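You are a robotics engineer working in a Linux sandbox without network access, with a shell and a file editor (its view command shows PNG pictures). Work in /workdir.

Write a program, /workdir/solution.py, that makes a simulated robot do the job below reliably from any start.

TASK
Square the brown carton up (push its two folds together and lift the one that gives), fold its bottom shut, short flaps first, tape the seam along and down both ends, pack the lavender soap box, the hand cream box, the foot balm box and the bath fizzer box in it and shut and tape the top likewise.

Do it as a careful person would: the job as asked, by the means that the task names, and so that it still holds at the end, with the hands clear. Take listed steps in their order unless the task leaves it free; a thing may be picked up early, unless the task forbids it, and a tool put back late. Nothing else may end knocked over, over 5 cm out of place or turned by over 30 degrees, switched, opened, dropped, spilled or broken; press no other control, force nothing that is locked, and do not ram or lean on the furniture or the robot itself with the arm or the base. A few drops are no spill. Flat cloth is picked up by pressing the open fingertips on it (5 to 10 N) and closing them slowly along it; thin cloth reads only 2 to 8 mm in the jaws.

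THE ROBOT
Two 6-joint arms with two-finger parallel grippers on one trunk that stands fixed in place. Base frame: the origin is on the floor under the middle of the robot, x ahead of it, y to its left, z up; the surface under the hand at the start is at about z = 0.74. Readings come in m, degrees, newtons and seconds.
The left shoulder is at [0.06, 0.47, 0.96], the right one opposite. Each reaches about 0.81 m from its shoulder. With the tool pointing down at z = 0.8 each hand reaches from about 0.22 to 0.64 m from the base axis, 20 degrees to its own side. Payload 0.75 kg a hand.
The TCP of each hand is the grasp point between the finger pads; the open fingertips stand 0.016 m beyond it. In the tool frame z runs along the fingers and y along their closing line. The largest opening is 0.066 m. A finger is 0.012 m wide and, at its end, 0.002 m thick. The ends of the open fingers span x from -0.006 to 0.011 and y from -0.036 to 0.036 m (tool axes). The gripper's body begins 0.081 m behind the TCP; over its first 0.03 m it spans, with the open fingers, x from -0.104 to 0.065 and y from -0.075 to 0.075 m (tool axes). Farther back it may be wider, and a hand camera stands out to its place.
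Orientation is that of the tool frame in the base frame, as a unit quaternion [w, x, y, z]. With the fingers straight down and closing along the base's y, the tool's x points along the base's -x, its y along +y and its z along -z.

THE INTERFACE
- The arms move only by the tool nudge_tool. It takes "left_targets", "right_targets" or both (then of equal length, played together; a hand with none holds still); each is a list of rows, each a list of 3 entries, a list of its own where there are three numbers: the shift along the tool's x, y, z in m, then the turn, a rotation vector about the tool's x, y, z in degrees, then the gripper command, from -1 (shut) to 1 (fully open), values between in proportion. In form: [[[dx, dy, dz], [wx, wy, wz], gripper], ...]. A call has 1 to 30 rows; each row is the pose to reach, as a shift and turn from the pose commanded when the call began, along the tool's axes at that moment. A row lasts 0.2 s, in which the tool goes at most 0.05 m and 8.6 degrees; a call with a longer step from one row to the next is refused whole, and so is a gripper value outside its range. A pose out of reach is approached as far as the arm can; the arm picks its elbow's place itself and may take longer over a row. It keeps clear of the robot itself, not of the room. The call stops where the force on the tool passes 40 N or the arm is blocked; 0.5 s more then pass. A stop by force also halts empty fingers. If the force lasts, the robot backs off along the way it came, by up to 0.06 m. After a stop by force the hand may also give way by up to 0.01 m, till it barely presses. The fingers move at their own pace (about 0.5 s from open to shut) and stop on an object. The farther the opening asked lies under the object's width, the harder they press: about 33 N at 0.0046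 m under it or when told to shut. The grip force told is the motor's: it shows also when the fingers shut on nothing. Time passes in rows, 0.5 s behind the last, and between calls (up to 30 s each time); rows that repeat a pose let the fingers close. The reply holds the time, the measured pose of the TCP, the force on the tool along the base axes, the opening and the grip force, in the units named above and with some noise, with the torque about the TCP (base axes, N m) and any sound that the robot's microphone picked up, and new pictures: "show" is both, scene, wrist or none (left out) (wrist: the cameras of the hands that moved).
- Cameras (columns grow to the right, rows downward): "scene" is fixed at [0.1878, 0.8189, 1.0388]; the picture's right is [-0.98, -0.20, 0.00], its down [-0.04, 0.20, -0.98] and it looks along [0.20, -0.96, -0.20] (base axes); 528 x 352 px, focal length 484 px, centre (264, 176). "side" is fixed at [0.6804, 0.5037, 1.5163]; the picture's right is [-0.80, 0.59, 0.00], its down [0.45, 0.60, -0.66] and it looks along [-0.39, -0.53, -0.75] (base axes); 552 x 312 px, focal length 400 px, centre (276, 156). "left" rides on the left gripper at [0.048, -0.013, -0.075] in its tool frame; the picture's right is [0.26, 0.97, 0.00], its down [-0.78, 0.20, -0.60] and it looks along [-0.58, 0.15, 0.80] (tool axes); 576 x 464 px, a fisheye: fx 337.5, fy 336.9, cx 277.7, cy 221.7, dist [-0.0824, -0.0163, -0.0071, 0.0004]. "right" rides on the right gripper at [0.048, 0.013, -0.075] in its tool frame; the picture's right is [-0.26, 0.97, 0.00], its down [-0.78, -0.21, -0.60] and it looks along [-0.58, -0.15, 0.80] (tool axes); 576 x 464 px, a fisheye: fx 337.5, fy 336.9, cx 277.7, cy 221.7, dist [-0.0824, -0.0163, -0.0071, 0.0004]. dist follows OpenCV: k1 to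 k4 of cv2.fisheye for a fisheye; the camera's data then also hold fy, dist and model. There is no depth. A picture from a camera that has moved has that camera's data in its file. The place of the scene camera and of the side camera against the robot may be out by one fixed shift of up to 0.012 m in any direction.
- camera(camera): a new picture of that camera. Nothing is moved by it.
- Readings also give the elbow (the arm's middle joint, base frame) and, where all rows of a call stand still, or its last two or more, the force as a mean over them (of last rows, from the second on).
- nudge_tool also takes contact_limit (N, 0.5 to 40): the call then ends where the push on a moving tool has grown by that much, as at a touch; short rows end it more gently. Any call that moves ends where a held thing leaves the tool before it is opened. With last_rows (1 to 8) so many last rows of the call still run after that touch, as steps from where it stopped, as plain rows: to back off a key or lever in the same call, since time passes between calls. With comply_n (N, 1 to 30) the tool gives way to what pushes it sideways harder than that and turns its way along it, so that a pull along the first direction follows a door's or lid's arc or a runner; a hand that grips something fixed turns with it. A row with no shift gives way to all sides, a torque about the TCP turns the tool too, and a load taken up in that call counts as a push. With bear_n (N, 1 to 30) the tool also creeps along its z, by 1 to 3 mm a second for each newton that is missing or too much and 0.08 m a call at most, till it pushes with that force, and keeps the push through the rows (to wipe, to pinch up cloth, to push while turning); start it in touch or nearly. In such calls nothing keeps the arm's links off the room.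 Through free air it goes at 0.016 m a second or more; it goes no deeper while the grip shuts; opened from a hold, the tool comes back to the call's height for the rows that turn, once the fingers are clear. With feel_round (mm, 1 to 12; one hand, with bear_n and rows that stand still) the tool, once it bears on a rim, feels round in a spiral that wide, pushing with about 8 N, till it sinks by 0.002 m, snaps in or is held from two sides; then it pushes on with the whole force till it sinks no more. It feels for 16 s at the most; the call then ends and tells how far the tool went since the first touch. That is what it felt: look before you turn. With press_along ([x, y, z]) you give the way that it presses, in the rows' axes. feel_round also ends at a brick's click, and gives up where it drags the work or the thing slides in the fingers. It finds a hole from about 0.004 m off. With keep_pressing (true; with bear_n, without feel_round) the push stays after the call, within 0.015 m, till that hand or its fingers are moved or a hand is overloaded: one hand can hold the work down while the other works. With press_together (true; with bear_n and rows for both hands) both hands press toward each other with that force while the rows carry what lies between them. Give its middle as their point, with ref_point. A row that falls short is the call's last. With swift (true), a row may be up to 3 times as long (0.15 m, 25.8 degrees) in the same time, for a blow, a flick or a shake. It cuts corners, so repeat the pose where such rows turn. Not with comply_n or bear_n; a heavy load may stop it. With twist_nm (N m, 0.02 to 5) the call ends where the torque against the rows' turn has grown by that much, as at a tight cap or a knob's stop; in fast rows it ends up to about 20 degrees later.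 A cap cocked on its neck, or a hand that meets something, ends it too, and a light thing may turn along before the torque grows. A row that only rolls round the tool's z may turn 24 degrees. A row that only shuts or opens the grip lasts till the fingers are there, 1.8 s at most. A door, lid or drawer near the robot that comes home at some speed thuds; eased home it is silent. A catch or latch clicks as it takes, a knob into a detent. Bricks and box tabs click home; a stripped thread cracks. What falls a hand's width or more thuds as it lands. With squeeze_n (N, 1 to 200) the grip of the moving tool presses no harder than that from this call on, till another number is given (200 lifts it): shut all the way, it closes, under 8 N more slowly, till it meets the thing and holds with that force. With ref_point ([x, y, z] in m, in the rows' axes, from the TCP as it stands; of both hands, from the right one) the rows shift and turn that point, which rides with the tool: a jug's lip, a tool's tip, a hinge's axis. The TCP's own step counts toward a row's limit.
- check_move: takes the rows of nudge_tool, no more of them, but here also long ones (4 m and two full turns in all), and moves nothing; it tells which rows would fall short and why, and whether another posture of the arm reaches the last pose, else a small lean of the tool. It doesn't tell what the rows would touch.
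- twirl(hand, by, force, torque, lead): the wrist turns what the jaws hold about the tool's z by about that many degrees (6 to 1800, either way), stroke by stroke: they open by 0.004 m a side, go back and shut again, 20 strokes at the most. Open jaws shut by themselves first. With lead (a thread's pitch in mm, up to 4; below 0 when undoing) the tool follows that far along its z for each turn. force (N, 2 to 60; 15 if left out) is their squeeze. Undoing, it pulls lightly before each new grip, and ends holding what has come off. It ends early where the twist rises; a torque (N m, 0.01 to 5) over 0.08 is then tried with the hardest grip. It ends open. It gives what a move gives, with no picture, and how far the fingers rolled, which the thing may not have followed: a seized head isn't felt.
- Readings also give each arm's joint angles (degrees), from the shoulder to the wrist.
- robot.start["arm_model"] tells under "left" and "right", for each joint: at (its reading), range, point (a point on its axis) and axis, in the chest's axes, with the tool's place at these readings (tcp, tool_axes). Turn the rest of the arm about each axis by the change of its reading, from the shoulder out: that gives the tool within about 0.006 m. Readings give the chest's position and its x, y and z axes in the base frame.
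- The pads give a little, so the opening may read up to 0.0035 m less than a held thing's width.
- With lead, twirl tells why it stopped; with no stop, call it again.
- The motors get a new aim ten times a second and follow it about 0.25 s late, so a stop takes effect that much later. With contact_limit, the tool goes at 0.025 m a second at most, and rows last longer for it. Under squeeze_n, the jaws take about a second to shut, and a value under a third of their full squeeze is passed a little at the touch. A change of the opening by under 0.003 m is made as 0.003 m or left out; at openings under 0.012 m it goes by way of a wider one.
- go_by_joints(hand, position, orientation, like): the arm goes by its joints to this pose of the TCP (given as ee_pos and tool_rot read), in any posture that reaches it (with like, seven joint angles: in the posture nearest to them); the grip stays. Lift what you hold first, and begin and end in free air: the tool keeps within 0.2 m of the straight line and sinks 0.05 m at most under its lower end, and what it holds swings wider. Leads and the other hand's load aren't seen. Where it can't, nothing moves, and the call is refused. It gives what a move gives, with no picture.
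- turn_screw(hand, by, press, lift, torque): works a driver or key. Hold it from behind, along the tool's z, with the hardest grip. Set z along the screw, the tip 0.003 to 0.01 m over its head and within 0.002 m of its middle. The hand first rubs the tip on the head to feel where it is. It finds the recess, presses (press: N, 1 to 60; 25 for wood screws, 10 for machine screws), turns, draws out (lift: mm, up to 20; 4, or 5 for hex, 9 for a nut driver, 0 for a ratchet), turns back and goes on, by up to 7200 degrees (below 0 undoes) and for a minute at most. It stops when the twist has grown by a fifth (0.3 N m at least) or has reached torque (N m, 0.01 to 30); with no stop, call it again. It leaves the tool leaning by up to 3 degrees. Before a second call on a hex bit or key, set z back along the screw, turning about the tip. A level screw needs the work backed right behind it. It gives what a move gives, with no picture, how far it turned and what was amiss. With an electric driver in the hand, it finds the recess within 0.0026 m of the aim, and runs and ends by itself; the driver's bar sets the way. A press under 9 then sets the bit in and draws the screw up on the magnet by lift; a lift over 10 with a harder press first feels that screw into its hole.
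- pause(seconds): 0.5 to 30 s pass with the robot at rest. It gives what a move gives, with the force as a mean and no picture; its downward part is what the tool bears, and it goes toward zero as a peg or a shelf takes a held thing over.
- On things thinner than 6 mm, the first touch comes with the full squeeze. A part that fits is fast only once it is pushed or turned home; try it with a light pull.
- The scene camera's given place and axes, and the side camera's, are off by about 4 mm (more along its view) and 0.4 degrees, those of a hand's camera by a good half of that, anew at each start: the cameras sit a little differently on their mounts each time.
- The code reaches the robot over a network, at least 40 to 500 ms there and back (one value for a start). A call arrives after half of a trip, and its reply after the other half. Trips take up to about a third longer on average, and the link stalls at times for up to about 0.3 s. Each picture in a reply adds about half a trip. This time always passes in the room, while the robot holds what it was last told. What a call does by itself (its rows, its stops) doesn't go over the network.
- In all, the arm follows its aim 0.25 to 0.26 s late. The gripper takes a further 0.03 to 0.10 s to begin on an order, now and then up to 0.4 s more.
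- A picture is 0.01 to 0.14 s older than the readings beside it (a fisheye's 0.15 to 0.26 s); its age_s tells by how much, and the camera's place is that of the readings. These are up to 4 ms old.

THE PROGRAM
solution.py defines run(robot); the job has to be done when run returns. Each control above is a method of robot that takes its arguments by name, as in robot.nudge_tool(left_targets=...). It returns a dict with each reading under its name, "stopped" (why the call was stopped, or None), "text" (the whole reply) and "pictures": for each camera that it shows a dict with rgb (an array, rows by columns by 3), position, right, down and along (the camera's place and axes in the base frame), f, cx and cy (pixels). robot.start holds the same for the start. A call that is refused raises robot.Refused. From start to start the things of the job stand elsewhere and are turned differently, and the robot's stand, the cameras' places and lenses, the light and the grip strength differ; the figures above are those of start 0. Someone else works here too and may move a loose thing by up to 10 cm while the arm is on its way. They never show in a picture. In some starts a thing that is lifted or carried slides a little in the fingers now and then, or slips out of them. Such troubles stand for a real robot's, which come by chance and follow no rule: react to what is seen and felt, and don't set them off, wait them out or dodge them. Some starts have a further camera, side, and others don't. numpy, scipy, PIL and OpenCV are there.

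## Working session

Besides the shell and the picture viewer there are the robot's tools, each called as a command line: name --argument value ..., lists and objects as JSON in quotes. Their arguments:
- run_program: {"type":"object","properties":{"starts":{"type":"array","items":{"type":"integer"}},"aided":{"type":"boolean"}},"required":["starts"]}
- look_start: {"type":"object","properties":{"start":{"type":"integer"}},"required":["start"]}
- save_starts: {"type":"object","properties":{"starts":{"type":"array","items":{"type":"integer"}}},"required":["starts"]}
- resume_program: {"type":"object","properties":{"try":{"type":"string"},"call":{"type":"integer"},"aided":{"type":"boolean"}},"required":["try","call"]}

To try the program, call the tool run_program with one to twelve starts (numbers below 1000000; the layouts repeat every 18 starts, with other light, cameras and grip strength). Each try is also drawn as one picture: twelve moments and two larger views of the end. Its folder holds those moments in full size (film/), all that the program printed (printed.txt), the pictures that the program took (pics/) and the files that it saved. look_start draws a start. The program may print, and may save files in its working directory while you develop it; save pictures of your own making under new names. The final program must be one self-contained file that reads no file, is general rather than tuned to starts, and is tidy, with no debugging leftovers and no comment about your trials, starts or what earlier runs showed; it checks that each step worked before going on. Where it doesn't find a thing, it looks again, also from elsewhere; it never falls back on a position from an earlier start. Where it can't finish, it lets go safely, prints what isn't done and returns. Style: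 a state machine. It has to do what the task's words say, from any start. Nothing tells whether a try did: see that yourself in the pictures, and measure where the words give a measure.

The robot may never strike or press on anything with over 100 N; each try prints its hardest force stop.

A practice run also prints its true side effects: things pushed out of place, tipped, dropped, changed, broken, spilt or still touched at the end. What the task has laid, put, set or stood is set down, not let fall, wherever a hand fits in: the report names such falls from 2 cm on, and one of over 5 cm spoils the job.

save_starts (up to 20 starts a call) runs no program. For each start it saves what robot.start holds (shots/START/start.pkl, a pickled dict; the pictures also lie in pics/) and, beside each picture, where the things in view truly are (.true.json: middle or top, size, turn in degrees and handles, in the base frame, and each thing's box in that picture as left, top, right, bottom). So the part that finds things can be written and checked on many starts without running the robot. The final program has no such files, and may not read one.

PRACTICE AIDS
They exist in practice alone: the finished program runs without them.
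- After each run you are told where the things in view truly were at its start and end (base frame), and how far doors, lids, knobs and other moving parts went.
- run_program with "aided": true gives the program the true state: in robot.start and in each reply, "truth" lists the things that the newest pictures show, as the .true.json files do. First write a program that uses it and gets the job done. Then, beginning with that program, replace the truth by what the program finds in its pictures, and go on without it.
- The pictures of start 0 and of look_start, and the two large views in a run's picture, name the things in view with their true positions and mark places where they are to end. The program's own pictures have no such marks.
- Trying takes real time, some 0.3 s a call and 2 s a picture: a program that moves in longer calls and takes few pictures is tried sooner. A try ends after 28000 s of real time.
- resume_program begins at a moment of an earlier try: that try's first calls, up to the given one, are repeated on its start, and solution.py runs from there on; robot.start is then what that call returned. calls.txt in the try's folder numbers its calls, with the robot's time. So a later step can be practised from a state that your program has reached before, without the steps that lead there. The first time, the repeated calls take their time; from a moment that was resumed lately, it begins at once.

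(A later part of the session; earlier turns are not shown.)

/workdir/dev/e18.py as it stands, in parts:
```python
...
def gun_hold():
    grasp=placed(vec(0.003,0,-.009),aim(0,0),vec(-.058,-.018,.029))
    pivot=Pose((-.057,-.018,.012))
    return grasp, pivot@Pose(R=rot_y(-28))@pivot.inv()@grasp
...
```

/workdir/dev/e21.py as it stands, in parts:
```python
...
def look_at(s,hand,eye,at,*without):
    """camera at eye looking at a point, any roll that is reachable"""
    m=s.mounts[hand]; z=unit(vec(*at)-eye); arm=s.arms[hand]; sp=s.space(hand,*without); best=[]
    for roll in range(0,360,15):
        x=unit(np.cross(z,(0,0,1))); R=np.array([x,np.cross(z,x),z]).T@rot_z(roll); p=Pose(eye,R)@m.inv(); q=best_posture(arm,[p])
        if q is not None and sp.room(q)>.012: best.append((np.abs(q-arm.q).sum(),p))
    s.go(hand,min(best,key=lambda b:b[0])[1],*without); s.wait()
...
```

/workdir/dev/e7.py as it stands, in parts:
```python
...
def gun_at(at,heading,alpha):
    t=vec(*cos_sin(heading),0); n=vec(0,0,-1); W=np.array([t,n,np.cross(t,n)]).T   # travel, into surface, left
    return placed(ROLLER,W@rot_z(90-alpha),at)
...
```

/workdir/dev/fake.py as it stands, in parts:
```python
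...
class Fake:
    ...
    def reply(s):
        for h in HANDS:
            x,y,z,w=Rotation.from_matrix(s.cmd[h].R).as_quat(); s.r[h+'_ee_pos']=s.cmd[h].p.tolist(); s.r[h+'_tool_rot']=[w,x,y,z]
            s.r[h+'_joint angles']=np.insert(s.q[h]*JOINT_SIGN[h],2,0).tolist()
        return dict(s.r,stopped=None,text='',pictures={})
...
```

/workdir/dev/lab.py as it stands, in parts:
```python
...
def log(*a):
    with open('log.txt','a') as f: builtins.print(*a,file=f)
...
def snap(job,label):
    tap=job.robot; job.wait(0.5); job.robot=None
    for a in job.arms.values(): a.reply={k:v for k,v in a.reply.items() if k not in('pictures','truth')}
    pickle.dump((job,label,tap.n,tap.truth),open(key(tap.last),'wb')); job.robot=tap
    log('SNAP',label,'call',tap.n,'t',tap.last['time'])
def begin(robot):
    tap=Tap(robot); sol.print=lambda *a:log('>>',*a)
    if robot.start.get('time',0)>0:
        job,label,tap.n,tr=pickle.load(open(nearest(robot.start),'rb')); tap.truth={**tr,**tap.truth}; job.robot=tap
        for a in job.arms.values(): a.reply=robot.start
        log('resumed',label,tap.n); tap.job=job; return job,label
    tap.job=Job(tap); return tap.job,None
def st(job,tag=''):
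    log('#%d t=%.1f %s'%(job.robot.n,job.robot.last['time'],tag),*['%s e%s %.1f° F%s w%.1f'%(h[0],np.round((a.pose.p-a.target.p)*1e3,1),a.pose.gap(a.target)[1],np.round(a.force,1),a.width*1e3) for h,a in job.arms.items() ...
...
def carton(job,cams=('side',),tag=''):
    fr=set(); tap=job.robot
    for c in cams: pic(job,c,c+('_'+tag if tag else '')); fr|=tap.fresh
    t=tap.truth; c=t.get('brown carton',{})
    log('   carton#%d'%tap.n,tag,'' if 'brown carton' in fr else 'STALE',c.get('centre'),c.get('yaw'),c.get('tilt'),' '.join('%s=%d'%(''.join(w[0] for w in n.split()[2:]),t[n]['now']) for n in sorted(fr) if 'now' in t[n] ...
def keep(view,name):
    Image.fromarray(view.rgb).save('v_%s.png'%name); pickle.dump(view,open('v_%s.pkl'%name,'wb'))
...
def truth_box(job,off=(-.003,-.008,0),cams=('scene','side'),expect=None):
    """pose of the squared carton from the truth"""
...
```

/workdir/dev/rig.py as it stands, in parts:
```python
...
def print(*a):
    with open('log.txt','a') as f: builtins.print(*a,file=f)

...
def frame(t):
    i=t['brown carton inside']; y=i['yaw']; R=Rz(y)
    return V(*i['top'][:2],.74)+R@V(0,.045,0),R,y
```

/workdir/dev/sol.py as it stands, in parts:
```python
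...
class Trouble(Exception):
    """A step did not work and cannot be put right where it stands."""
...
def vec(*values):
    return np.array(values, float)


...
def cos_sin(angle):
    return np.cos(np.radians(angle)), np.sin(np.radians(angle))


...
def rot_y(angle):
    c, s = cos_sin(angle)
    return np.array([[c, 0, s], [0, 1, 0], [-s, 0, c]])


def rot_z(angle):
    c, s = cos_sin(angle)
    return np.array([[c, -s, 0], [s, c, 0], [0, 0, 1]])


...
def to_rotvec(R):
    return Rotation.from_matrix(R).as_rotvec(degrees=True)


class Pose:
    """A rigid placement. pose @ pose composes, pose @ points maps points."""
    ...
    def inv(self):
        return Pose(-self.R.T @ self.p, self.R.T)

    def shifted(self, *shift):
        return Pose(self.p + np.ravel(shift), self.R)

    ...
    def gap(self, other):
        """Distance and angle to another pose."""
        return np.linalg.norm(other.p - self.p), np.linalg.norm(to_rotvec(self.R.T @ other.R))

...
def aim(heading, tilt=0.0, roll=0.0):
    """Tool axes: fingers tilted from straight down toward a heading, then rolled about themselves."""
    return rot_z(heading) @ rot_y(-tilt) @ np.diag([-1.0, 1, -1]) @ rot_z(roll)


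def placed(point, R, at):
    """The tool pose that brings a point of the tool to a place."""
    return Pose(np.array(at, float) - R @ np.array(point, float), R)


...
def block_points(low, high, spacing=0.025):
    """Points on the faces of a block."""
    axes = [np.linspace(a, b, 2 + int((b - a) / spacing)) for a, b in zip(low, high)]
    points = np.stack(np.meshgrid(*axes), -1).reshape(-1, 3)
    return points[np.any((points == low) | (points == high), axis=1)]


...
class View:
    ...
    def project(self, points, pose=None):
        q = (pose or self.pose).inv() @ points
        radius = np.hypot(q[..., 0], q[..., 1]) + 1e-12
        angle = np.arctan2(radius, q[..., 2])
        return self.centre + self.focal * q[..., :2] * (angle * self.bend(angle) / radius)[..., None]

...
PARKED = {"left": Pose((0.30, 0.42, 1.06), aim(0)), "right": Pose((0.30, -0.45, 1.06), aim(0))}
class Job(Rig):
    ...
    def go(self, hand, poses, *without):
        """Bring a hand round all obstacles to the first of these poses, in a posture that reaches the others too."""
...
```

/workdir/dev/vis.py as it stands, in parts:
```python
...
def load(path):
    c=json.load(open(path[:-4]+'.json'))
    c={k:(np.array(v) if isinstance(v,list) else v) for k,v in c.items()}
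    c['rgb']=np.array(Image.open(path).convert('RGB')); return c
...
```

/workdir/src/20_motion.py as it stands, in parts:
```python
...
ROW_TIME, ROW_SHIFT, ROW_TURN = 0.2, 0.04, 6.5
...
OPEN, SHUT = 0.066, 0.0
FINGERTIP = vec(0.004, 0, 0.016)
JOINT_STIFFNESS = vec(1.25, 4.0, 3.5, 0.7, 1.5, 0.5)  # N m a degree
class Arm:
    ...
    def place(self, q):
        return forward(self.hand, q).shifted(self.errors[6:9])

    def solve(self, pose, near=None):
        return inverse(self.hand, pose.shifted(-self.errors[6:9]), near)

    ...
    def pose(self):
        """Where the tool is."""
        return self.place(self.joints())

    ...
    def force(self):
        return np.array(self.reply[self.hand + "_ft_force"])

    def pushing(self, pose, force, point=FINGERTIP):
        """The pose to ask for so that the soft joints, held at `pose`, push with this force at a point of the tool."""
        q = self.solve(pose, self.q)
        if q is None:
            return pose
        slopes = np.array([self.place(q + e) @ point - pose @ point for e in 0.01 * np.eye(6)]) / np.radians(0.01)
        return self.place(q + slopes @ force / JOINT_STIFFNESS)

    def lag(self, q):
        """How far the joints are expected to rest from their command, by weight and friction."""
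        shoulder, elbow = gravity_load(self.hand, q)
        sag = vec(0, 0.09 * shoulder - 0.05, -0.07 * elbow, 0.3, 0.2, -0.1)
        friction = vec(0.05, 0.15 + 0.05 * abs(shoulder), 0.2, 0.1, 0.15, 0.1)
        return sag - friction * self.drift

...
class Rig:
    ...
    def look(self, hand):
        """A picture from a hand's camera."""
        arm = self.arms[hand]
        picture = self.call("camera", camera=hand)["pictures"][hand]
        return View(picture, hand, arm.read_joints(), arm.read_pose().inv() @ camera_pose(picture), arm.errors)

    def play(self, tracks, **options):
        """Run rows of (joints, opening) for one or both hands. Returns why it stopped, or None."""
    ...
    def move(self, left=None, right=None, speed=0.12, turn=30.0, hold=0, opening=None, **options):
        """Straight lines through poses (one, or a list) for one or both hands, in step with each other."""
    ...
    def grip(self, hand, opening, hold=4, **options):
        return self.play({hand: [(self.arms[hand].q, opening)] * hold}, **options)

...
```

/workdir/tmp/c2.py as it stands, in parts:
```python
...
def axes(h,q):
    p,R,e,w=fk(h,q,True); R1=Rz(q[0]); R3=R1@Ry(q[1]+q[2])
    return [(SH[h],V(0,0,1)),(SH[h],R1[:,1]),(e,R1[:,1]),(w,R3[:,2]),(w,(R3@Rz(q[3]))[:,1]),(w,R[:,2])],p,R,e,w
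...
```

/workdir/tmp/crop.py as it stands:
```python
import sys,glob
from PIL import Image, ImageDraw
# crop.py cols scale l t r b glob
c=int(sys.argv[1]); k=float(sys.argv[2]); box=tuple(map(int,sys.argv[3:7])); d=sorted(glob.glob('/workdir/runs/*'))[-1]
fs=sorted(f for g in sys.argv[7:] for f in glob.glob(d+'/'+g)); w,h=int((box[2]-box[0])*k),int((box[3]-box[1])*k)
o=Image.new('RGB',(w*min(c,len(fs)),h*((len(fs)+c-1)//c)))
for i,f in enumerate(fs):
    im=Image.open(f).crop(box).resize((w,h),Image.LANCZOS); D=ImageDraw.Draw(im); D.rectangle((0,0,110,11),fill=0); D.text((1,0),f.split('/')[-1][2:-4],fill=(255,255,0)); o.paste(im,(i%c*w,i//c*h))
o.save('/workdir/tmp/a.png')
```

View /workdir/tmp/a.png

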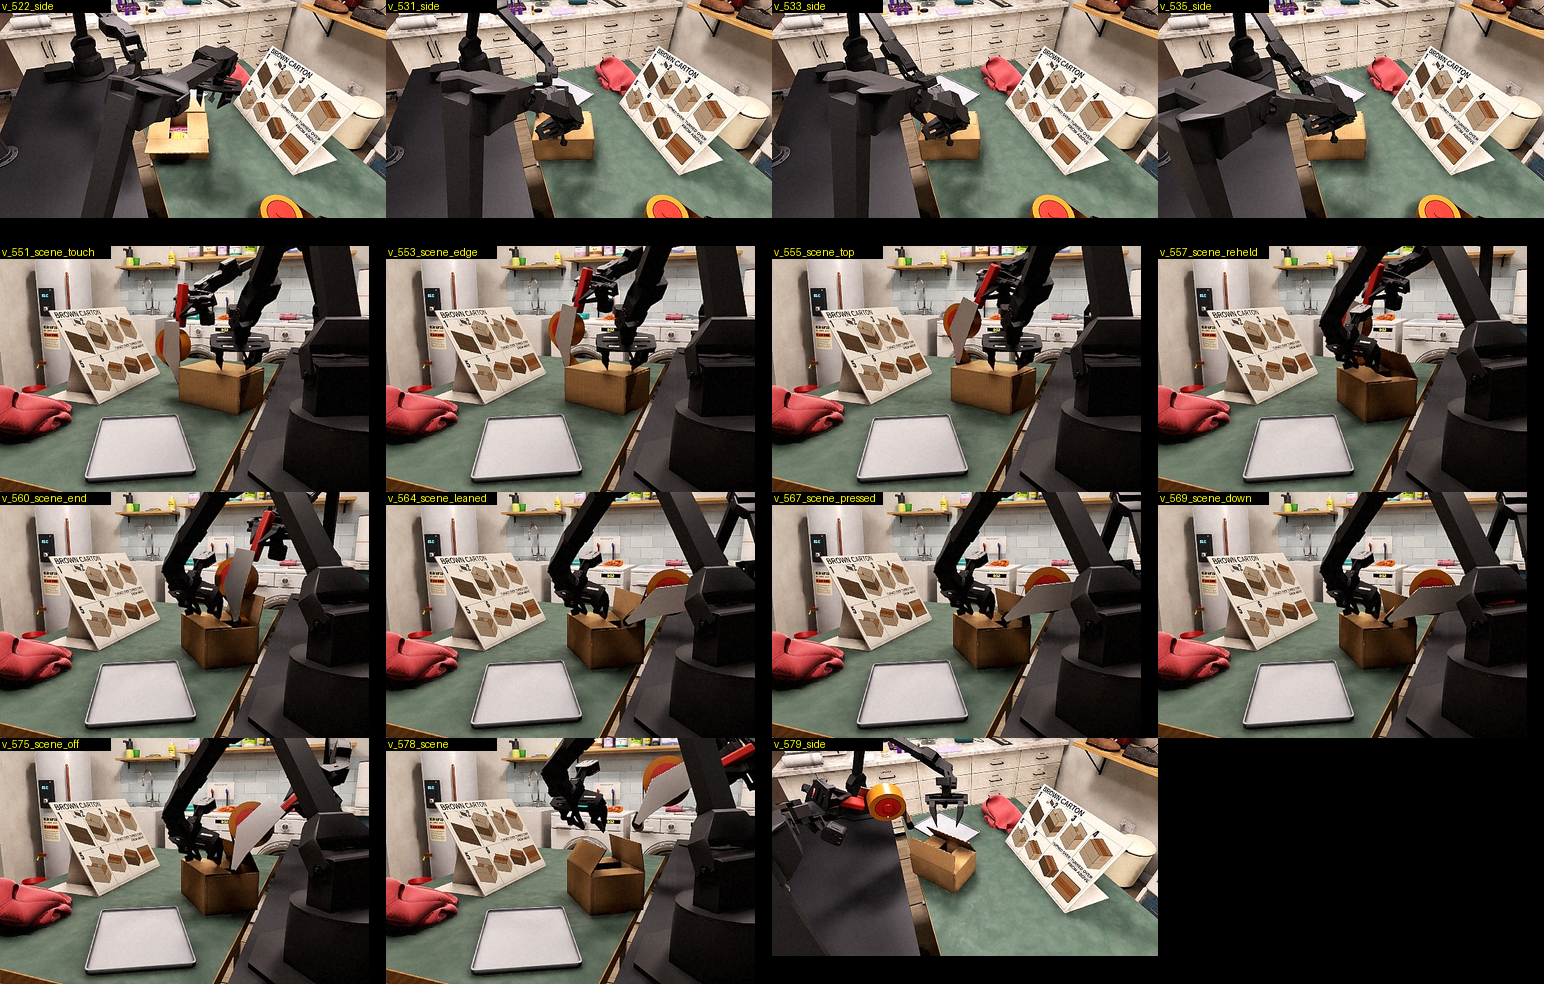

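```bash
cd /workdir && python3 - <<'E'
from PIL import Image
d='runs/051_start1/'
ims=[Image.open(d+'v_555_scene_top.png').crop((180,20,420,260)),Image.open(d+'v_557_scene_reheld.png').crop((200,20,440,260)),Image.open(d+'v_578_scene.png').crop((200,20,440,260)),Image.open(d+'v_579_side.png').crop((130,40,330,240))]
W=Image.new('RGB',(1600,400))
for i,m in enumerate(ims): W.paste(m.resize((400,400),Image.LANCZOS),(400*i,0))
W.save('tmp/a.png')
E
grep -n "tape" runs/051_start1/printed.txt | head -5; ls runs/051_start1
```

```text
calls.txt
film
film.png
log.txt
pics
printed.txt
rec.txt
solution.py
v_522_side.png
v_531_side.png
v_533_side.png
v_535_side.png
v_551_scene_touch.png
v_553_scene_edge.png
v_555_scene_top.png
v_557_scene_reheld.png
v_560_scene_end.png
v_564_scene_leaned.png
v_567_scene_pressed.png
v_569_scene_down.png
v_575_scene_off.png
v_578_scene.png
v_579_side.png
v_gun0.pkl
v_gun0.png
v_gun72.pkl
v_gun72.png
v_gunhover.pkl
v_gunhover.png
```

View /workdir/tmp/a.png

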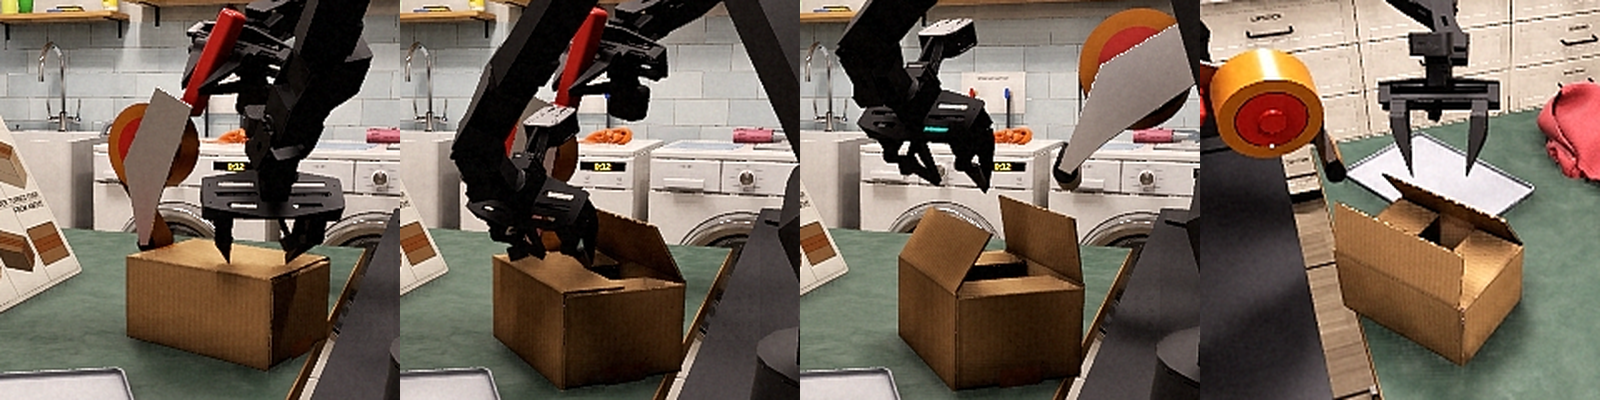

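```bash
cd /workdir
python3 - <<'E'
import pickle,glob,json,numpy as np
for n in range(18):
    T={}
    for f in glob.glob(f'shots/{n}/pics/*.true.json'):
        d=json.load(open(f)); d=d if isinstance(d,list) else d.get('things',d)
        for t in d: T[t['name']]=t
    if n==1:
        for k,t in T.items():
            if 'brown carton ' not in k: print(k,{a:b for a,b in t.items() if a not in('name','box')})
    g=lambda k:next(('%.2f,%5.2f,%4d'%(*t.get('centre',t.get('top'))[:2],t['yaw']) for m,t in T.items() if k in m),'-')
    i=T['brown carton inside']; c,s=np.cos(np.radians(i['yaw'])),np.sin(np.radians(i['yaw'])); m=np.array(i['top'][:2])+.045*np.array([-s,c])+.0695*np.array([c,s])
    print(n,'flat %.2f,%5.2f,%4d'%(*m,i['yaw']),'| tray',g('tray'),'| gun',g('gun'),'| leaf',g('leaflet'),[k for k in T if not any(w in k for w in('carton','box','tray','gun','leaflet'))])
E
python3 tmp/plan.py >/dev/null 2>&1; ls -la tmp/*.png | head -3; head -30 tmp/plan.py
```

```text
0 flat 0.44,-0.10,  -1 | tray 0.38, 0.19, 146 | gun - | leaf - []
brown carton {'centre': [0.446, -0.038, 0.742], 'size': [0.2, 0.101, 0.004], 'yaw': -105.0, 'tilt': 0, 'foot_top_z': [0.74, 0.743]}
lavender soap box {'centre': [0.355, 0.338, 0.759], 'size': [0.082, 0.054, 0.03], 'yaw': -62.0, 'tilt': 0, 'foot_top_z': [0.744, 0.774]}
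hand cream box {'centre': [0.432, 0.373, 0.761], 'size': [0.115, 0.036, 0.034], 'yaw': -62.0, 'tilt': 0, 'foot_top_z': [0.744, 0.778]}
foot balm box {'centre': [0.416, 0.214, 0.758], 'size': [0.072, 0.044, 0.028], 'yaw': -62.0, 'tilt': 0, 'foot_top_z': [0.744, 0.772]}
bath fizzer box {'centre': [0.494, 0.247, 0.769], 'size': [0.052, 0.052, 0.05], 'yaw': -62.0, 'tilt': 0, 'foot_top_z': [0.744, 0.794]}
1 flat 0.43,-0.11,-105 | tray - | gun - | leaf - []
2 flat 0.31,-0.28, -79 | tray 0.38, 0.14,-113 | gun 0.38,-0.59,  16 | leaf 0.68,-0.31, -89 []
3 flat 0.46,-0.19,-103 | tray 0.39, 0.19, -85 | gun - | leaf - []
4 flat 0.43,-0.17, -78 | tray 0.49, 0.24,   6 | gun - | leaf - []
5 flat 0.43,-0.31,-113 | tray 0.43, 0.09,  37 | gun - | leaf - []
6 flat 0.33,-0.20,-118 | tray 0.39, 0.24, 172 | gun - | leaf - []
7 flat 0.39,-0.20,-107 | tray 0.41, 0.24, -19 | gun - | leaf 0.73,-0.15, -99 []
8 flat 0.53,-0.29, -73 | tray 0.53, 0.16, 156 | gun - | leaf - []
9 flat 0.36,-0.29, -80 | tray 0.38, 0.07, 102 | gun 0.45,-0.53,   6 | leaf - []
10 flat 0.38,-0.21, -75 | tray 0.45, 0.12,  14 | gun - | leaf - []
11 flat 0.44,-0.14,-143 | tray 0.44, 0.25,  29 | gun - | leaf - []
12 flat 0.46,-0.18, -71 | tray 0.40, 0.20,  19 | gun - | leaf - []
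13 flat 0.40,-0.25,-105 | tray 0.38, 0.15, 140 | gun - | leaf 0.67,-0.19, -90 []
14 flat 0.35,-0.28,-107 | tray 0.48, 0.14,  95 | gun - | leaf - ['red pajama shorts']
15 flat 0.41,-0.17, -85 | tray 0.48, 0.31,  88 | gun - | leaf - []
16 flat 0.38,-0.24, -87 | tray 0.38, 0.17,-112 | gun - | leaf - []
17 flat 0.40,-0.23,-118 | tray 0.38, 0.10, 159 | gun - | leaf - []
-rw-r--r-- 1 agent agent 1982202 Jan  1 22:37 tmp/a.png
-rw-r--r-- 1 agent agent 1487666 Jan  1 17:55 tmp/b.png
-rw-r--r-- 1 agent agent 3317563 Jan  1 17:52 tmp/m_left0.png
import sys,pickle,json,glob; sys.path.insert(0,'dev'); sys.dont_write_bytecode=True
from sol import *
from PIL import Image
tiles=[]; S=.004
xs=np.arange(.85,.1,-S); ys=np.arange(.7,-.75,-S); Y,X=np.meshgrid(ys,xs); G=np.stack([X,Y,np.full_like(X,.742)],-1)
for k in range(18):
    st=pickle.load(open(f'shots/{k}/start.pkl','rb')); img=np.zeros(X.shape+(3,),np.uint8); best=np.zeros(X.shape)
    for c,p in st['pictures'].items():
        P=camera_pose(p); q=P.inv()@G; rgb=np.asarray(p['rgb'])
        if c in HANDS:
            a=Arm(c,st); v=View(p,c,a.read_joints(),a.read_pose().inv()@P,np.zeros(15)); uv=v.project(G).astype(np.float32); ok=cv2.remap(v.clear,uv[...,0],uv[...,1],0)>0
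        else:
            uv=(q[...,:2]/q[...,2:]*p['f']+(p['cx'],p['cy'])).astype(np.float32); ok=(q[...,2]>0)&(uv[...,0]>0)&(uv[...,0]<rgb.shape[1]-1)&(uv[...,1]>0)&(uv[...,1]<rgb.shape[0]-1)
        s=cv2.remap(rgb,uv[...,0],uv[...,1],1); d=np.linalg.norm(G-P.p,axis=-1); w=ok*(P.p[2]-.74)/d**2*np.where(s.max(-1)<60,.2,1)
        img[w>best]=s[w>best]; best=np.maximum(best,w)
    px=lambda x,y:(int((.7-y)/S),int((.85-x)/S))
    for y in (-.4,0,.4): cv2.line(img,px(.1,y),px(.85,y),(255,255,255),1)
    for x in (.2,.4,.6): cv2.line(img,px(x,.7),px(x,.66),(255,255,0),1); cv2.line(img,px(x,-.7),px(x,-.75),(255,255,0),1); cv2.line(img,px(x,.02),px(x,-.02),(255,255,0),1)
    cv2.putText(img,str(k),(4,18),0,.7,(255,255,0),2); tiles.append(img)
    T={}
    for f in glob.glob(f'shots/{k}/pics/*.true.json'):
        t=json.load(open(f)); T.update({x['name']:x for x in (t if isinstance(t,list) else t.get('things',t))})
    o=[]
    for n in ('brown carton inside','grey gift tray','tape gun'):
        m=[x for nn,x in T.items() if n.split()[-1] in nn.split() and ('inside' in nn)==('inside' in n)]
        o.append('%s %s'%(n.split()[-1],[(np.round(x.get('centre',x.get('top'))[:2],2).tolist(),int(x['yaw'])) for x in m]))
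    print(k,*o,[(np.round(x['centre'][:2],2).tolist(),int(x['yaw'])) for n,x in T.items() if 'leaflet' in n],'side' in st['pictures'])
Image.fromarray(np.vstack([np.hstack(tiles[i:i+3]) for i in range(0,18,3)])).save('tmp/a.png')
```

View /workdir/tmp/a.png

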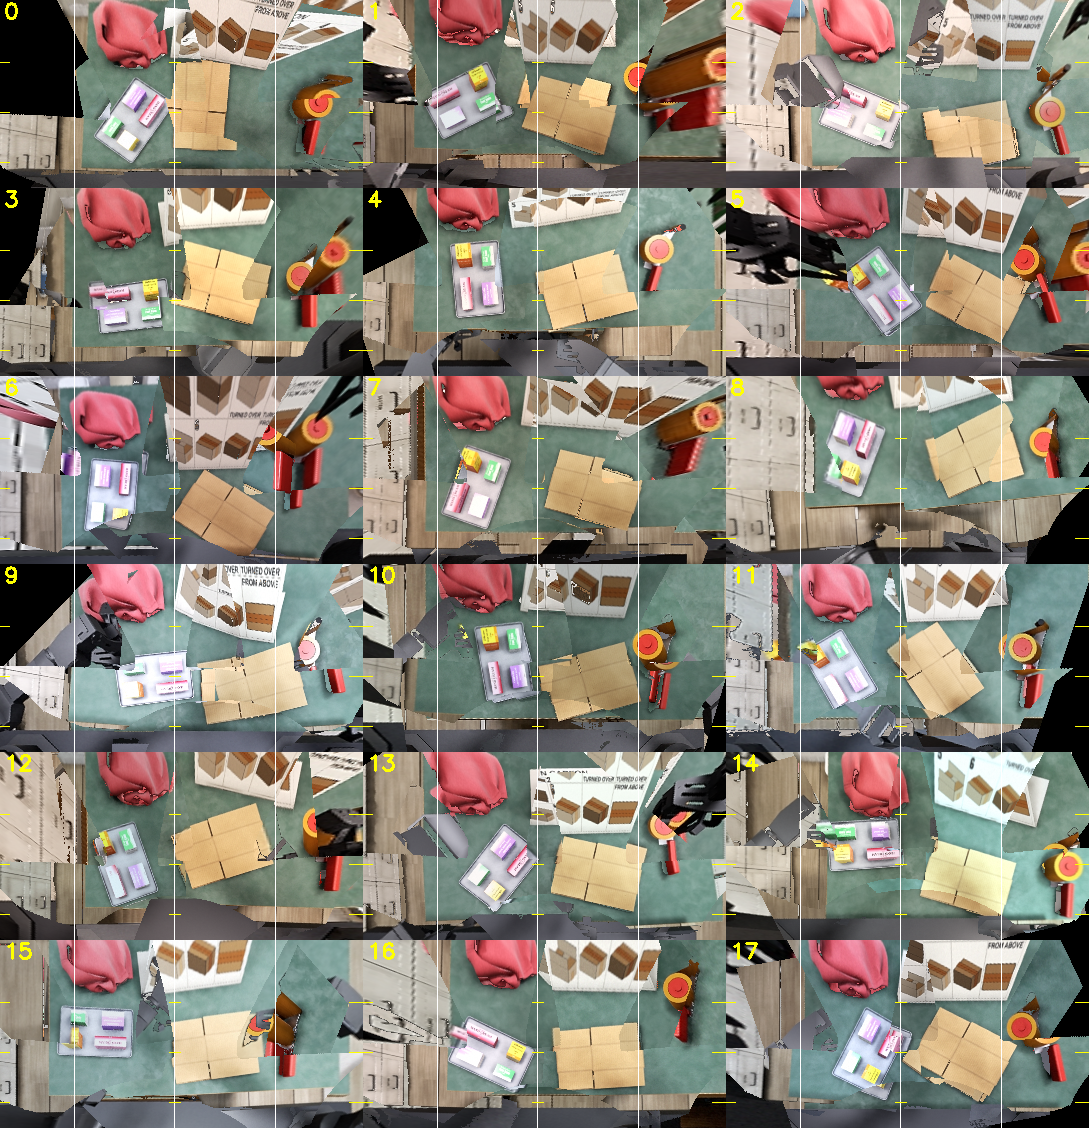

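```bash
cd /workdir && python3 - <<'E'
import re
p='src/20_motion.py'; s=open(p).read()
old=s[s.index("    def pushing(self"):s.index("    def lag(self")]
new='''    def slopes(self, q, point):
        """How a point of the tool moves with each joint, in m a radian."""
        return np.array([self.place(q + e) @ point - self.place(q) @ point for e in 0.01 * np.eye(6)]) / np.radians(0.01)

    def give(self, q, force, point):
        """How far the soft joints have to be overdriven to push with this force at a point of the tool."""
        return self.slopes(q, point) @ force / JOINT_STIFFNESS

    def stiffness(self, point):
        """The force it takes to displace a point of the tool, in N a metre."""
        slopes = self.slopes(self.q, point)
        return np.linalg.inv(slopes.T @ (np.radians(1 / JOINT_STIFFNESS)[:, None] * slopes))

    def pushing(self, pose, force, point=FINGERTIP):
        """The pose to ask for so that the tool, held at `pose`, pushes with this force."""
        q = self.solve(pose, self.q)
        return pose if q is None else self.place(q + self.give(q, force, point))

'''
s=s.replace(old,new); open(p,'w').write(s)
E
cat > src/65_gun.py <<'E'


# ------------------------------------------------------------ the tape gun
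# Its frame lies on the table under its middle, x from the handle to the roller. It is taken by the handle from above;
# when lifted it swivels in the fingers by a fixed angle. Upright, its weight twists it a little in the jaws.

ROLLER, ROLLER_RADIUS = vec(0.1415, -0.0505, 0.029), 0.012
GUN_WEIGHT, GUN_MIDDLE, GUN_HANDLE, HANDLE_WIDTH = 4.5, vec(0.02, 0, 0.029), vec(-0.05, -0.018, 0.029), 0.022
GUN_PARTS = [((-0.154, -0.03, 0.01), (-0.03, -0.007, 0.048)), ((-0.02, -0.047, 0), (0.09, 0.063, 0.058)),
             ((0.09, -0.063, 0), (0.154, -0.025, 0.058))]
GUN_GRASP = placed(vec(0.003, 0, -0.009), aim(0), vec(-0.058, -0.018, 0.029))
GUN_HOLD = Pose((-0.057, -0.018, 0.012), rot_y(-28)) @ Pose((0.057, 0.018, -0.012)) @ GUN_GRASP
GUN_LOAD = GUN_HOLD.inv() @ np.vstack([block_points(*part, 0.03) for part in GUN_PARTS])
END_WALL, SEAM = 0.1035 + ROLLER_RADIUS, 0.0035 + ROLLER_RADIUS


def gun_hand(rim, x, z, lean):
    """The tool pose that sets the roller at x, z in the rim's frame, the gun leaning forward by so much."""
    upright = np.array([[1.0, 0, 0], [0, 0, 1], [0, -1, 0]])
    gun = rim @ placed(ROLLER, upright @ rot_z(90 + lean), (x, 0, z))
    return gun @ Pose(GUN_HANDLE, rot_z(7.5 * cos_sin(lean)[1])) @ Pose(-GUN_HANDLE) @ GUN_HOLD


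class Stroke:
    """Leads the gun's roller along the seam through stations (x, z, lean, push along x, push along z)."""

    def __init__(self, rig, rim, station):
        self.rig, self.arm, self.rim = rig, rig.right, rim
        self.roller, self.middle = GUN_HOLD.inv() @ ROLLER, GUN_HOLD.inv() @ GUN_MIDDLE
        self.station, self.extra = np.array(station, float), np.zeros(3)
        self.q = self.arm.solve(gun_hand(rim, *station[:3]), self.arm.q)
        self.heard = ""

    def posture(self, station):
        """Joint angles that put the roller in place and, near a straight wrist, give up a little of the gun's bearing."""
        wanted, last = gun_hand(self.rim, *station[:3]), self.q

        def misfit(q):
            tool = self.arm.place(q)
            return np.r_[(tool @ self.roller - wanted @ self.roller) / 0.0003, to_rotvec(wanted.R.T @ tool.R) / 3,
                         (q - last) / vec(30, 30, 30, 2.5, 30, 30)]

        self.q = least_squares(misfit, last).x
        push = self.rim.R @ (vec(station[3], 0, station[4]) + self.extra)
        return self.q + self.arm.give(self.q, vec(0, 0, GUN_WEIGHT), self.middle) + self.arm.give(self.q, push, self.roller)

    def run(self, *stations, speed=0.025):
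        track = []
        for station in map(np.array, stations):
            step = np.abs(station - self.station)
            count = int(np.ceil(max(np.hypot(*step[:2]) / speed / ROW_TIME, step[2] / 12 / ROW_TIME, step[3:].max() / 2, 1)))
            track += [self.posture(self.station + (station - self.station) * (i + 1) / count) for i in range(count)]
            self.station = station.astype(float)
        stopped = self.rig.play({"right": [(q, SHUT) for q in track + track[-1:]]})
        self.heard += " ".join(re.findall(r"heard: .*", self.arm.reply["text"]))
        if stopped:
            raise Trouble(f"the tape gun was stopped: {stopped}")

    def error(self):
        """From where the roller is to where it should be, in the rim's frame."""
        return self.rim.R.T @ (gun_hand(self.rim, *self.station[:3]) @ self.roller - self.arm.pose @ self.roller)

    def correct(self, free, within=0.004):
        """Push against whatever holds the roller off its station along the free axes."""
        for _ in range(4):
            error = self.error() * free
            if np.abs(error).max() < within:
                return
            stiffness = self.rim.R.T @ self.arm.stiffness(self.roller) @ self.rim.R
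            self.extra = np.clip(self.extra + 0.7 * (stiffness @ error) * free, -8, 8)
            self.run(self.station)
E
tmp/build.sh
cat > dev/e36.py <<'E'
from lab import *
from e21 import look_at
TIP=vec(-.002,0,.016)
def run(robot):
    s,label=begin(robot); U=s.U; l,r=s.left,s.right; r.load=GUN_LOAD
    G=lambda *a:gun_hand(U,*a)
    s.go('right',[G(-.15,-.03,-3),G(-.116,-.04,-3),G(-.1,.016,-3)]); t=Stroke(s,U,(-.15,-.03,-3,0,0))
    def S(tag,p=True):
        log('#%d'%s.robot.n,tag,'err',np.round(1e3*t.error()),'extra',np.round(t.extra,1),'w %.1f'%(1e3*r.width),np.round(t.q))
        if p: carton(s,('scene',),tag)
    X,Z,A=vec(1,1,0),vec(0,1,1),vec(1,1,1)
    t.run((-.135,-.04,-3,0,0)); t.correct(A); S('near',0)
    t.run((-END_WALL,-.04,-3,4,0),speed=.02); t.correct(Z); S('touch')
    t.run((-END_WALL,-.015,-3,4,0),speed=.018); t.correct(Z); S('wall',0)
    t.run((-END_WALL,.006,-3,4,0),speed=.018); t.correct(Z); S('edge')
    t.run((-.108,SEAM,-3,2,-1),(-.095,SEAM,-3,1,-5),(-.08,SEAM,-3,1,-7),speed=.018); t.correct(X); S('over')
    for x in (-.045,-.012): t.run((x,SEAM,-3,1,-7)); t.correct(X); S('top',x>-.02)
    t.extra[0]=0; t.run((-.012,SEAM,-3,0,-7))
    L=lambda z,f=0:l.pushing(placed(TIP,aim(U.yaw+90,48,0),U@vec(0,-.057,.0045+z)),vec(0,0,-f),TIP)
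    s.move(left=[l.pose,l.pose.shifted(0,0,.06)],speed=.06); S('lifted'); s.move(left=[L(.05),L(0,3),L(0,14)],speed=.06,hold=1); st(s); S('reheld'); keep(s.look('left'),'lgun')
    for x in (.03,.07,.1): t.run((x,SEAM,-3,1,-7)); t.correct(X); S('top',x>.09)
    snap(s,'end')
    t.run((.108,SEAM,-3,1,-3),(.135,SEAM-.003,-3,0,0)); t.extra[0]=0; t.run((.135,.005,50,0,0),(.133,-.014,72,0,0)); t.correct(A); S('leaned'); keep(s.look('left'),'lgun2')
    t.run((END_WALL,-.014,72,-5,0),speed=.015); S('in'); t.run((END_WALL,-.004,72,-5,0),speed=.015); t.correct(Z); S('pressed')
    t.run((END_WALL,-.02,72,-5,0),speed=.015); t.correct(Z); S('mid',0)
    t.run((END_WALL,-.036,72,-5,0),speed=.015); t.correct(Z); S('down')
    for psi in (60,50,40,30):
        t.run((END_WALL,-.036,psi,-4,0)); log(psi)
        if 'snap' in t.heard: break
    t.run((.14,-.036,psi,0,0)); S('off'); t.run((.14,.05,psi,0,0),speed=.06); t.run((.05,.07,-5,0,0),(-.05,.08,-5,0,0),speed=.06)
    Tg=s.G@GUN_GRASP; s.go('right',[Tg.shifted(0,0,.14),Tg]); s.move(right=Tg,speed=.05,hold=1); s.grip('right',OPEN,3); r.load=np.zeros((0,3)); s.move(right=Tg.shifted(0,0,.1))
    s.move(left=[l.pose,l.pose.shifted(0,.02,.1)]); truth_box(s,expect=U); snap(s,'done')
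    for k,e in enumerate((U@vec(.2,-.08,.08),U@vec(0,-.08,.2))): look_at(s,'left',e,U@vec(.1*(k==0),0,0)); keep(s.look('left'),'tape%d'%k)
    s.go('left',PARKED['left']); look_at(s,'right',U@vec(-.19,.1,.07),U@vec(-.1,0,0)); keep(s.look('right'),'tape2')
E
python3 - <<'E'
import sys; sys.path.insert(0,'/workdir/dev'); sys.dont_write_bytecode=True
from sol import *
from e7 import gun_at
from e18 import gun_hold
U=Pose((.3,0,.8),rot_z(160)); print((gun_at(U@vec(.1,0,.01),160,0)@gun_hold()[1]).gap(gun_hand(U,.1,.01,0)),(gun_at(U@vec(.1,0,.01),160,-72)@gun_hold()[1]).gap(gun_hand(U,.1,.01,72)))
E
python3 dev/fake.py e36 1032.9; tmp/use.sh e36
```

```text
(np.float64(5.551115123125783e-17), np.float64(0.0)) (np.float64(0.0011184542663021737), np.float64(7.1329238722136505))
JOINT JUMP left [-65.  18. 103.   0.  15.   6.] [-62.  19. 104. -20.  15.  32.]
dry run ok, 123 s
```

resume_program --try "051_start1" --call 547 --aided true

```text
start 1: the program crashed; ended at 1142 s after 65 calls; force stops 0; side effects: care carton front top is still touched; care gun is still touched; picture: runs/052_start1/film.png
truly, at the start (base frame, m): brown carton middle [0.446, -0.038, 0.742], turned -105.0 degrees; lavender soap box middle [0.355, 0.338, 0.759], turned -62.0 degrees; brown carton inside top [0.403, -0.027, 0.813], turned -105.0 degrees; hand cream box middle [0.432, 0.373, 0.761], turned -62.0 degrees; foot balm box middle [0.416, 0.214, 0.758], turned -62.0 degrees; bath fizzer box middle [0.494, 0.247, 0.769], turned -62.0 degrees; brown carton left bottom flap middle [0.374, 0.012, 0.748], turned to 0.0 degrees (shut 90.0, open 0.0); brown carton front bottom flap middle [0.362, -0.016, 0.742], turned to 0.0 degrees (shut 90.0, open 0.0);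 brown carton left wall middle [0.454, -0.009, 0.748], turned to 2.0 degrees (shut 90.0, open 0.0); brown carton back bottom flap middle [0.327, -0.152, 0.751], turned to 0.0 degrees (shut 90.0, open 0.0); brown carton back wall middle [0.41, -0.174, 0.751], turned to 178.0 degrees (shut 90.0, open 0.0); brown carton right bottom flap middle [0.323, -0.182, 0.744], turned to -0.0 degrees (shut 90.0, open 0.0); brown carton left top flap middle [0.533, -0.03, 0.748], turned to 0.0 degrees (shut 90.0, open 0.0); brown carton front top flap middle [0.529, -0.06, 0.742], turned to 0.0 degrees (shut 90.0, open 0.0); brown carton right wall middle [0.402, -0.203, 0.744], turned to 2.0 degrees (shut 90.0, open 0.0); brown carton back top flap middle [0.494, -0.196, 0.751], turned to 0.0 degrees (shut 90.0, open 0.0)
truly, at the end (base frame, m): brown carton middle [0.362, 0.019, 0.792], turned -18.0 degrees; hand cream box middle [0.353, -0.011, 0.764], turned 165.0 degrees; bath fizzer box middle [0.332, -0.064, 0.77], turned -108.0 degrees; brown carton front top flap middle [0.355, -0.004, 0.869], turned to 42.9 degrees (shut 90.0, open 0.0); tape gun middle [0.262, -0.056, 1.039], turned 13.0 degrees; brown carton right top flap middle [0.403, -0.071, 0.839], turned to 90.0 degrees (shut 90.0, open 0.0); brown carton left top flap middle [0.278, -0.028, 0.837], turned to 92.6 degrees (shut 90.0, open 0.0); brown carton back top flap middle [0.325, -0.101, 0.874], turned to 29.9 degrees (shut 90.0, open 0.0); brown carton left wall middle [0.244, -0.017, 0.792], turned to 89.1 degrees (shut 90.0, open 0.0); brown carton back wall middle [0.319, -0.118, 0.792], turned to 90.9 degrees (shut 90.0, open 0.0); grey gift tray middle [0.422, 0.297, 0.746], turned -62.0 degrees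; carton leaflet middle [0.75, -0.1, 0.873], turned -90.0 degrees
truly, parts that move: brown carton left bottom flap turns from 90 (shut) to 0 (open) degrees: 0 at the start, 0 to 89.7 on the way, 89.7 at the end; brown carton front bottom flap turns from 90 (shut) to 0 (open) degrees: 0 at the start, 0 to 90 on the way, 90 at the end; brown carton left wall turns from 90 (shut) to 0 (open) degrees: 2 at the start, 2 to 89.1 on the way, 89.1 at the end; brown carton back bottom flap turns from 90 (shut) to 0 (open) degrees: 0 at the start, 0 to 90 on the way, 90 at the end; brown carton back wall turns from 90 (shut) to 0 (open) degrees: 178 at the start, 90.9 to 178 on the way, 90.9 at the end; brown carton right bottom flap turns from 90 (shut) to 0 (open) degrees: -0 at the start, -0 to 89.7 on the way, 89.7 at the end; brown carton left top flap turns from 90 (shut) to 0 (open) degrees: 0 at the start, 0 to 106.2 on the way, 92.6 at the end; brown carton front top flap turns from 90 (shut) to 0 (open) degrees: 0 at the start, -78.2 to 90.9 on the way, 42.9 at the end
Traceback (most recent call last):
  File "/workdir/dev/e36.py", line 30, in run
    t.run((.14,-.036,psi,0,0)); S('off'); t.run((.14,.05,psi,0,0),speed=.06); t.run((.05,.07,-5,0,0),(-.05,.08,-5,0,0),speed=.06)
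                                                                              ~~~~~^^^^^^^^^^^^^^^^^^^^^^^^^^^^^^^^^^^^^^^^^^^^^^
  File "/workdir/dev/sol.py", line 851, in run
    raise Trouble(f"the tape gun was stopped: {stopped}")
sol.Trouble: the tape gun was stopped: a row fell short
```

```bash
cd /workdir && grep -v "^   carton" runs/052_start1/log.txt | cut -c1-200; python3 tmp/crop.py 5 1.3 180 20 440 260 'v_*scene*.png'
```

```text
resumed stroke 547
#551 near err [-2. -2.  3.] extra [-0.1  1.1  5.1] w 21.8 [26. 25. 86. 70. 43. 93.]
#552 touch err [-4.  2.  1.] extra [-0.1  1.1  5.1] w 21.8 [27. 23. 90. 72. 41. 92.]
#554 wall err [-9.  2.  2.] extra [-0.1  1.1  5.1] w 22.0 [27. 20. 90. 71. 42. 93.]
#556 edge err [-15.   4.  -3.] extra [-0.1  4.3  6.3] w 22.0 [27. 19. 88. 69. 43. 97.]
#561 over err [-3.  1.  0.] extra [0.2 1.2 6.3] w 21.8 [ 31.  14.  92.  66.  40. 101.]
#565 top err [-3.  0.  1.] extra [-1.3 -1.4  6.3] w 21.8 [ 35.  11.  97.  67.  36. 102.]
#566 top err [1. 1. 1.] extra [-1.3 -1.4  6.3] w 21.8 [ 39.   8. 102.  67.  32. 103.]
#569 lifted err [-3.  1.  0.] extra [ 0.  -1.4  6.3] w 21.8 [ 39.   8. 102.  67.  32. 103.]
#571 t=1076.1  l e[ 8.3 -7.4 31. ] 3.5° F[-1.4  2.8 26.3] w66.0 r e[  0.2  -2.7 -11.8] 1.9° F[ 2.1  2.2 -3.1] w21.8
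#571 reheld err [-3.  0.  0.] extra [ 0.  -1.4  6.3] w 21.8 [ 39.   8. 102.  67.  32. 103.]
#577 top err [-0.  0.  1.] extra [-2.  -2.9  6.3] w 21.8 [ 44.   4. 107.  68.  26. 105.]
#579 top err [2. 0. 1.] extra [-1.4 -2.4  6.3] w 21.8 [ 50.   1. 110.  68.  21. 107.]
#580 top err [-1.  1.  2.] extra [-1.4 -2.4  6.3] w 21.8 [ 55.  -1. 113.  67.  17. 109.]
SNAP end call 582 t 1092.0
#587 leaned err [-0.  1. -2.] extra [0.5 0.9 1.7] w 21.8 [110.  36. 103.  76. -71.  60.]
#590 in err [10. -4. -7.] extra [0.5 0.9 1.7] w 21.8 [108.  35. 106.  74. -70.  62.]
#593 pressed err [12. -2.  1.] extra [ 0.5 -1.3  1.3] w 21.8 [108.  33. 107.  74. -70.  61.]
#598 mid err [10. -0. -3.] extra [ 0.5 -4.  -5.8] w 21.8 [108.  36. 106.  73. -71.  63.]
   ! 599 right hand out of reach, approached as far as the arm can: row 2 (row 2: the arm would meet the robot's body; short by 0.004 m and 0.0 degrees)
   ! 600 right hand out of reach, approached as far as the arm can: row 1 (row 1: the arm would meet the robot's body; short by 0.006 m and 1.0 degrees)
#603 down err [ 10.  -0. -18.] extra [ 0.5 -8.  -8. ] w 21.8 [108.  38. 106.  72. -71.  66.]
60
50
40
30
#609 off err [ -1. -12.  -4.] extra [ 0.5 -8.  -8. ] w 22.7 [ 91.   8. 119.  76. -35.  86.]
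   ! 612 right hand out of reach, approached as far as the arm can: row 9 (row 9: joint 4 at its end (1 is at the shoulder); short by 0.008 m and 1.0 degrees)
```

View /workdir/tmp/a.png

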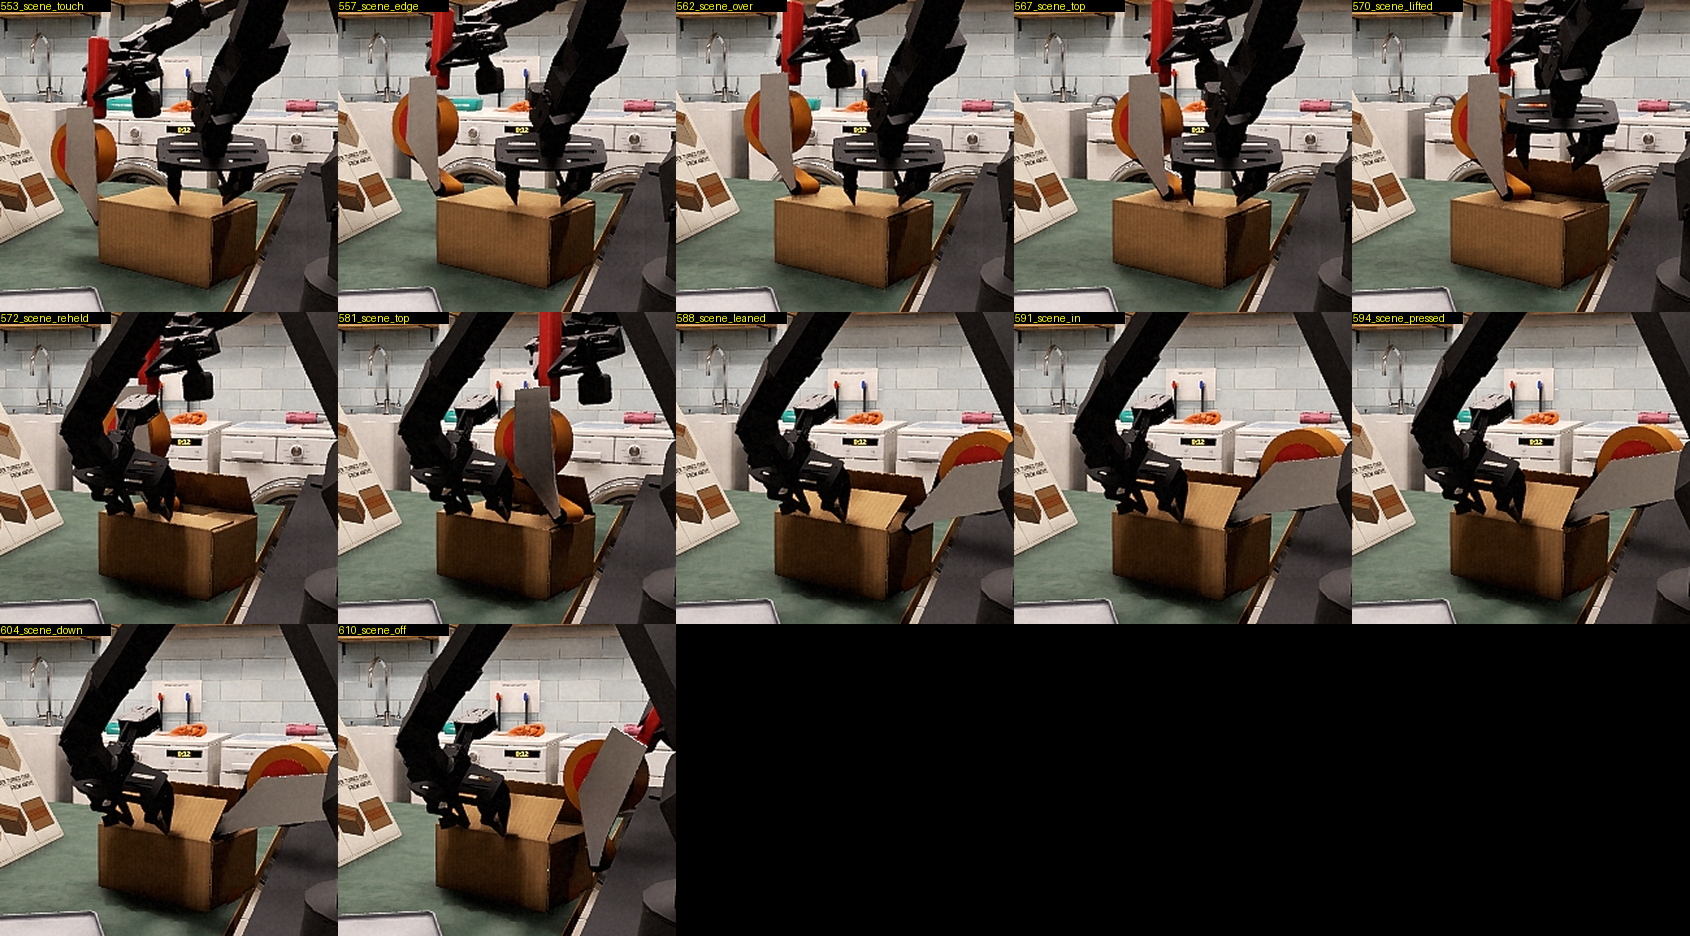

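```bash
cd /workdir && cat > tmp/g2.py <<'E'
import sys; sys.path.insert(0,'/workdir/dev'); sys.dont_write_bytecode=True
from lab import *
import glob
j,*_=pickle.load(open(max(glob.glob('snaps/1092.0_*'),key=os.path.getmtime),'rb'))
def draw(v,G):
    im=v.rgb.copy()
    def line(P,c):
        cv2.polylines(im,[np.round(v.project(G@np.array(P))*8).astype(np.int32)],False,c,1,cv2.LINE_AA,3)
    a=np.radians(np.arange(0,361,15))
    for z in (.004,.054):
        line(np.c_[.035+.055*np.cos(a),.008+.055*np.sin(a),0*a+z],(0,255,255)); line(np.c_[.1415+.012*np.cos(a),-.0505+.012*np.sin(a),0*a+z],(0,255,0))
    for y in (-.029,-.007):
        for z in (.012,.046): line(np.linspace((-.1535,y,z),(-.033,y,z),20),(255,255,255))
    return im
out=[]
for f in ('051_start1/v_gunhover','051_start1/v_gun0','051_start1/v_gun72','052_start1/v_lgun','052_start1/v_lgun2'):
    v=pickle.load(open('runs/%s.pkl'%f,'rb'))
    if 'hover' in f: G=j.G
    elif v.hand=='right': G=j.right.place(v.joints+j.right.errors[:6])@GUN_HOLD.inv()
    else: G=gun_hand(j.U,*((-.012,SEAM,-3) if f.endswith('n') else (.133,-.014,72)))@GUN_HOLD.inv()
    out.append(draw(v,G))
out.append(out[0]*0)
Image.fromarray(np.vstack([np.hstack(out[:3]),np.hstack(out[3:])])).save('tmp/a.png'); print(j.G.p,j.G.yaw)
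E
python3 tmp/g2.py; tail -2 runs/052_start1/calls.txt | cut -c1-300
```

```text
[ 0.471 -0.44   0.74 ] -3.0000000000000004
611 1139.1 s nudge_tool
612 1142.0 s nudge_tool
```

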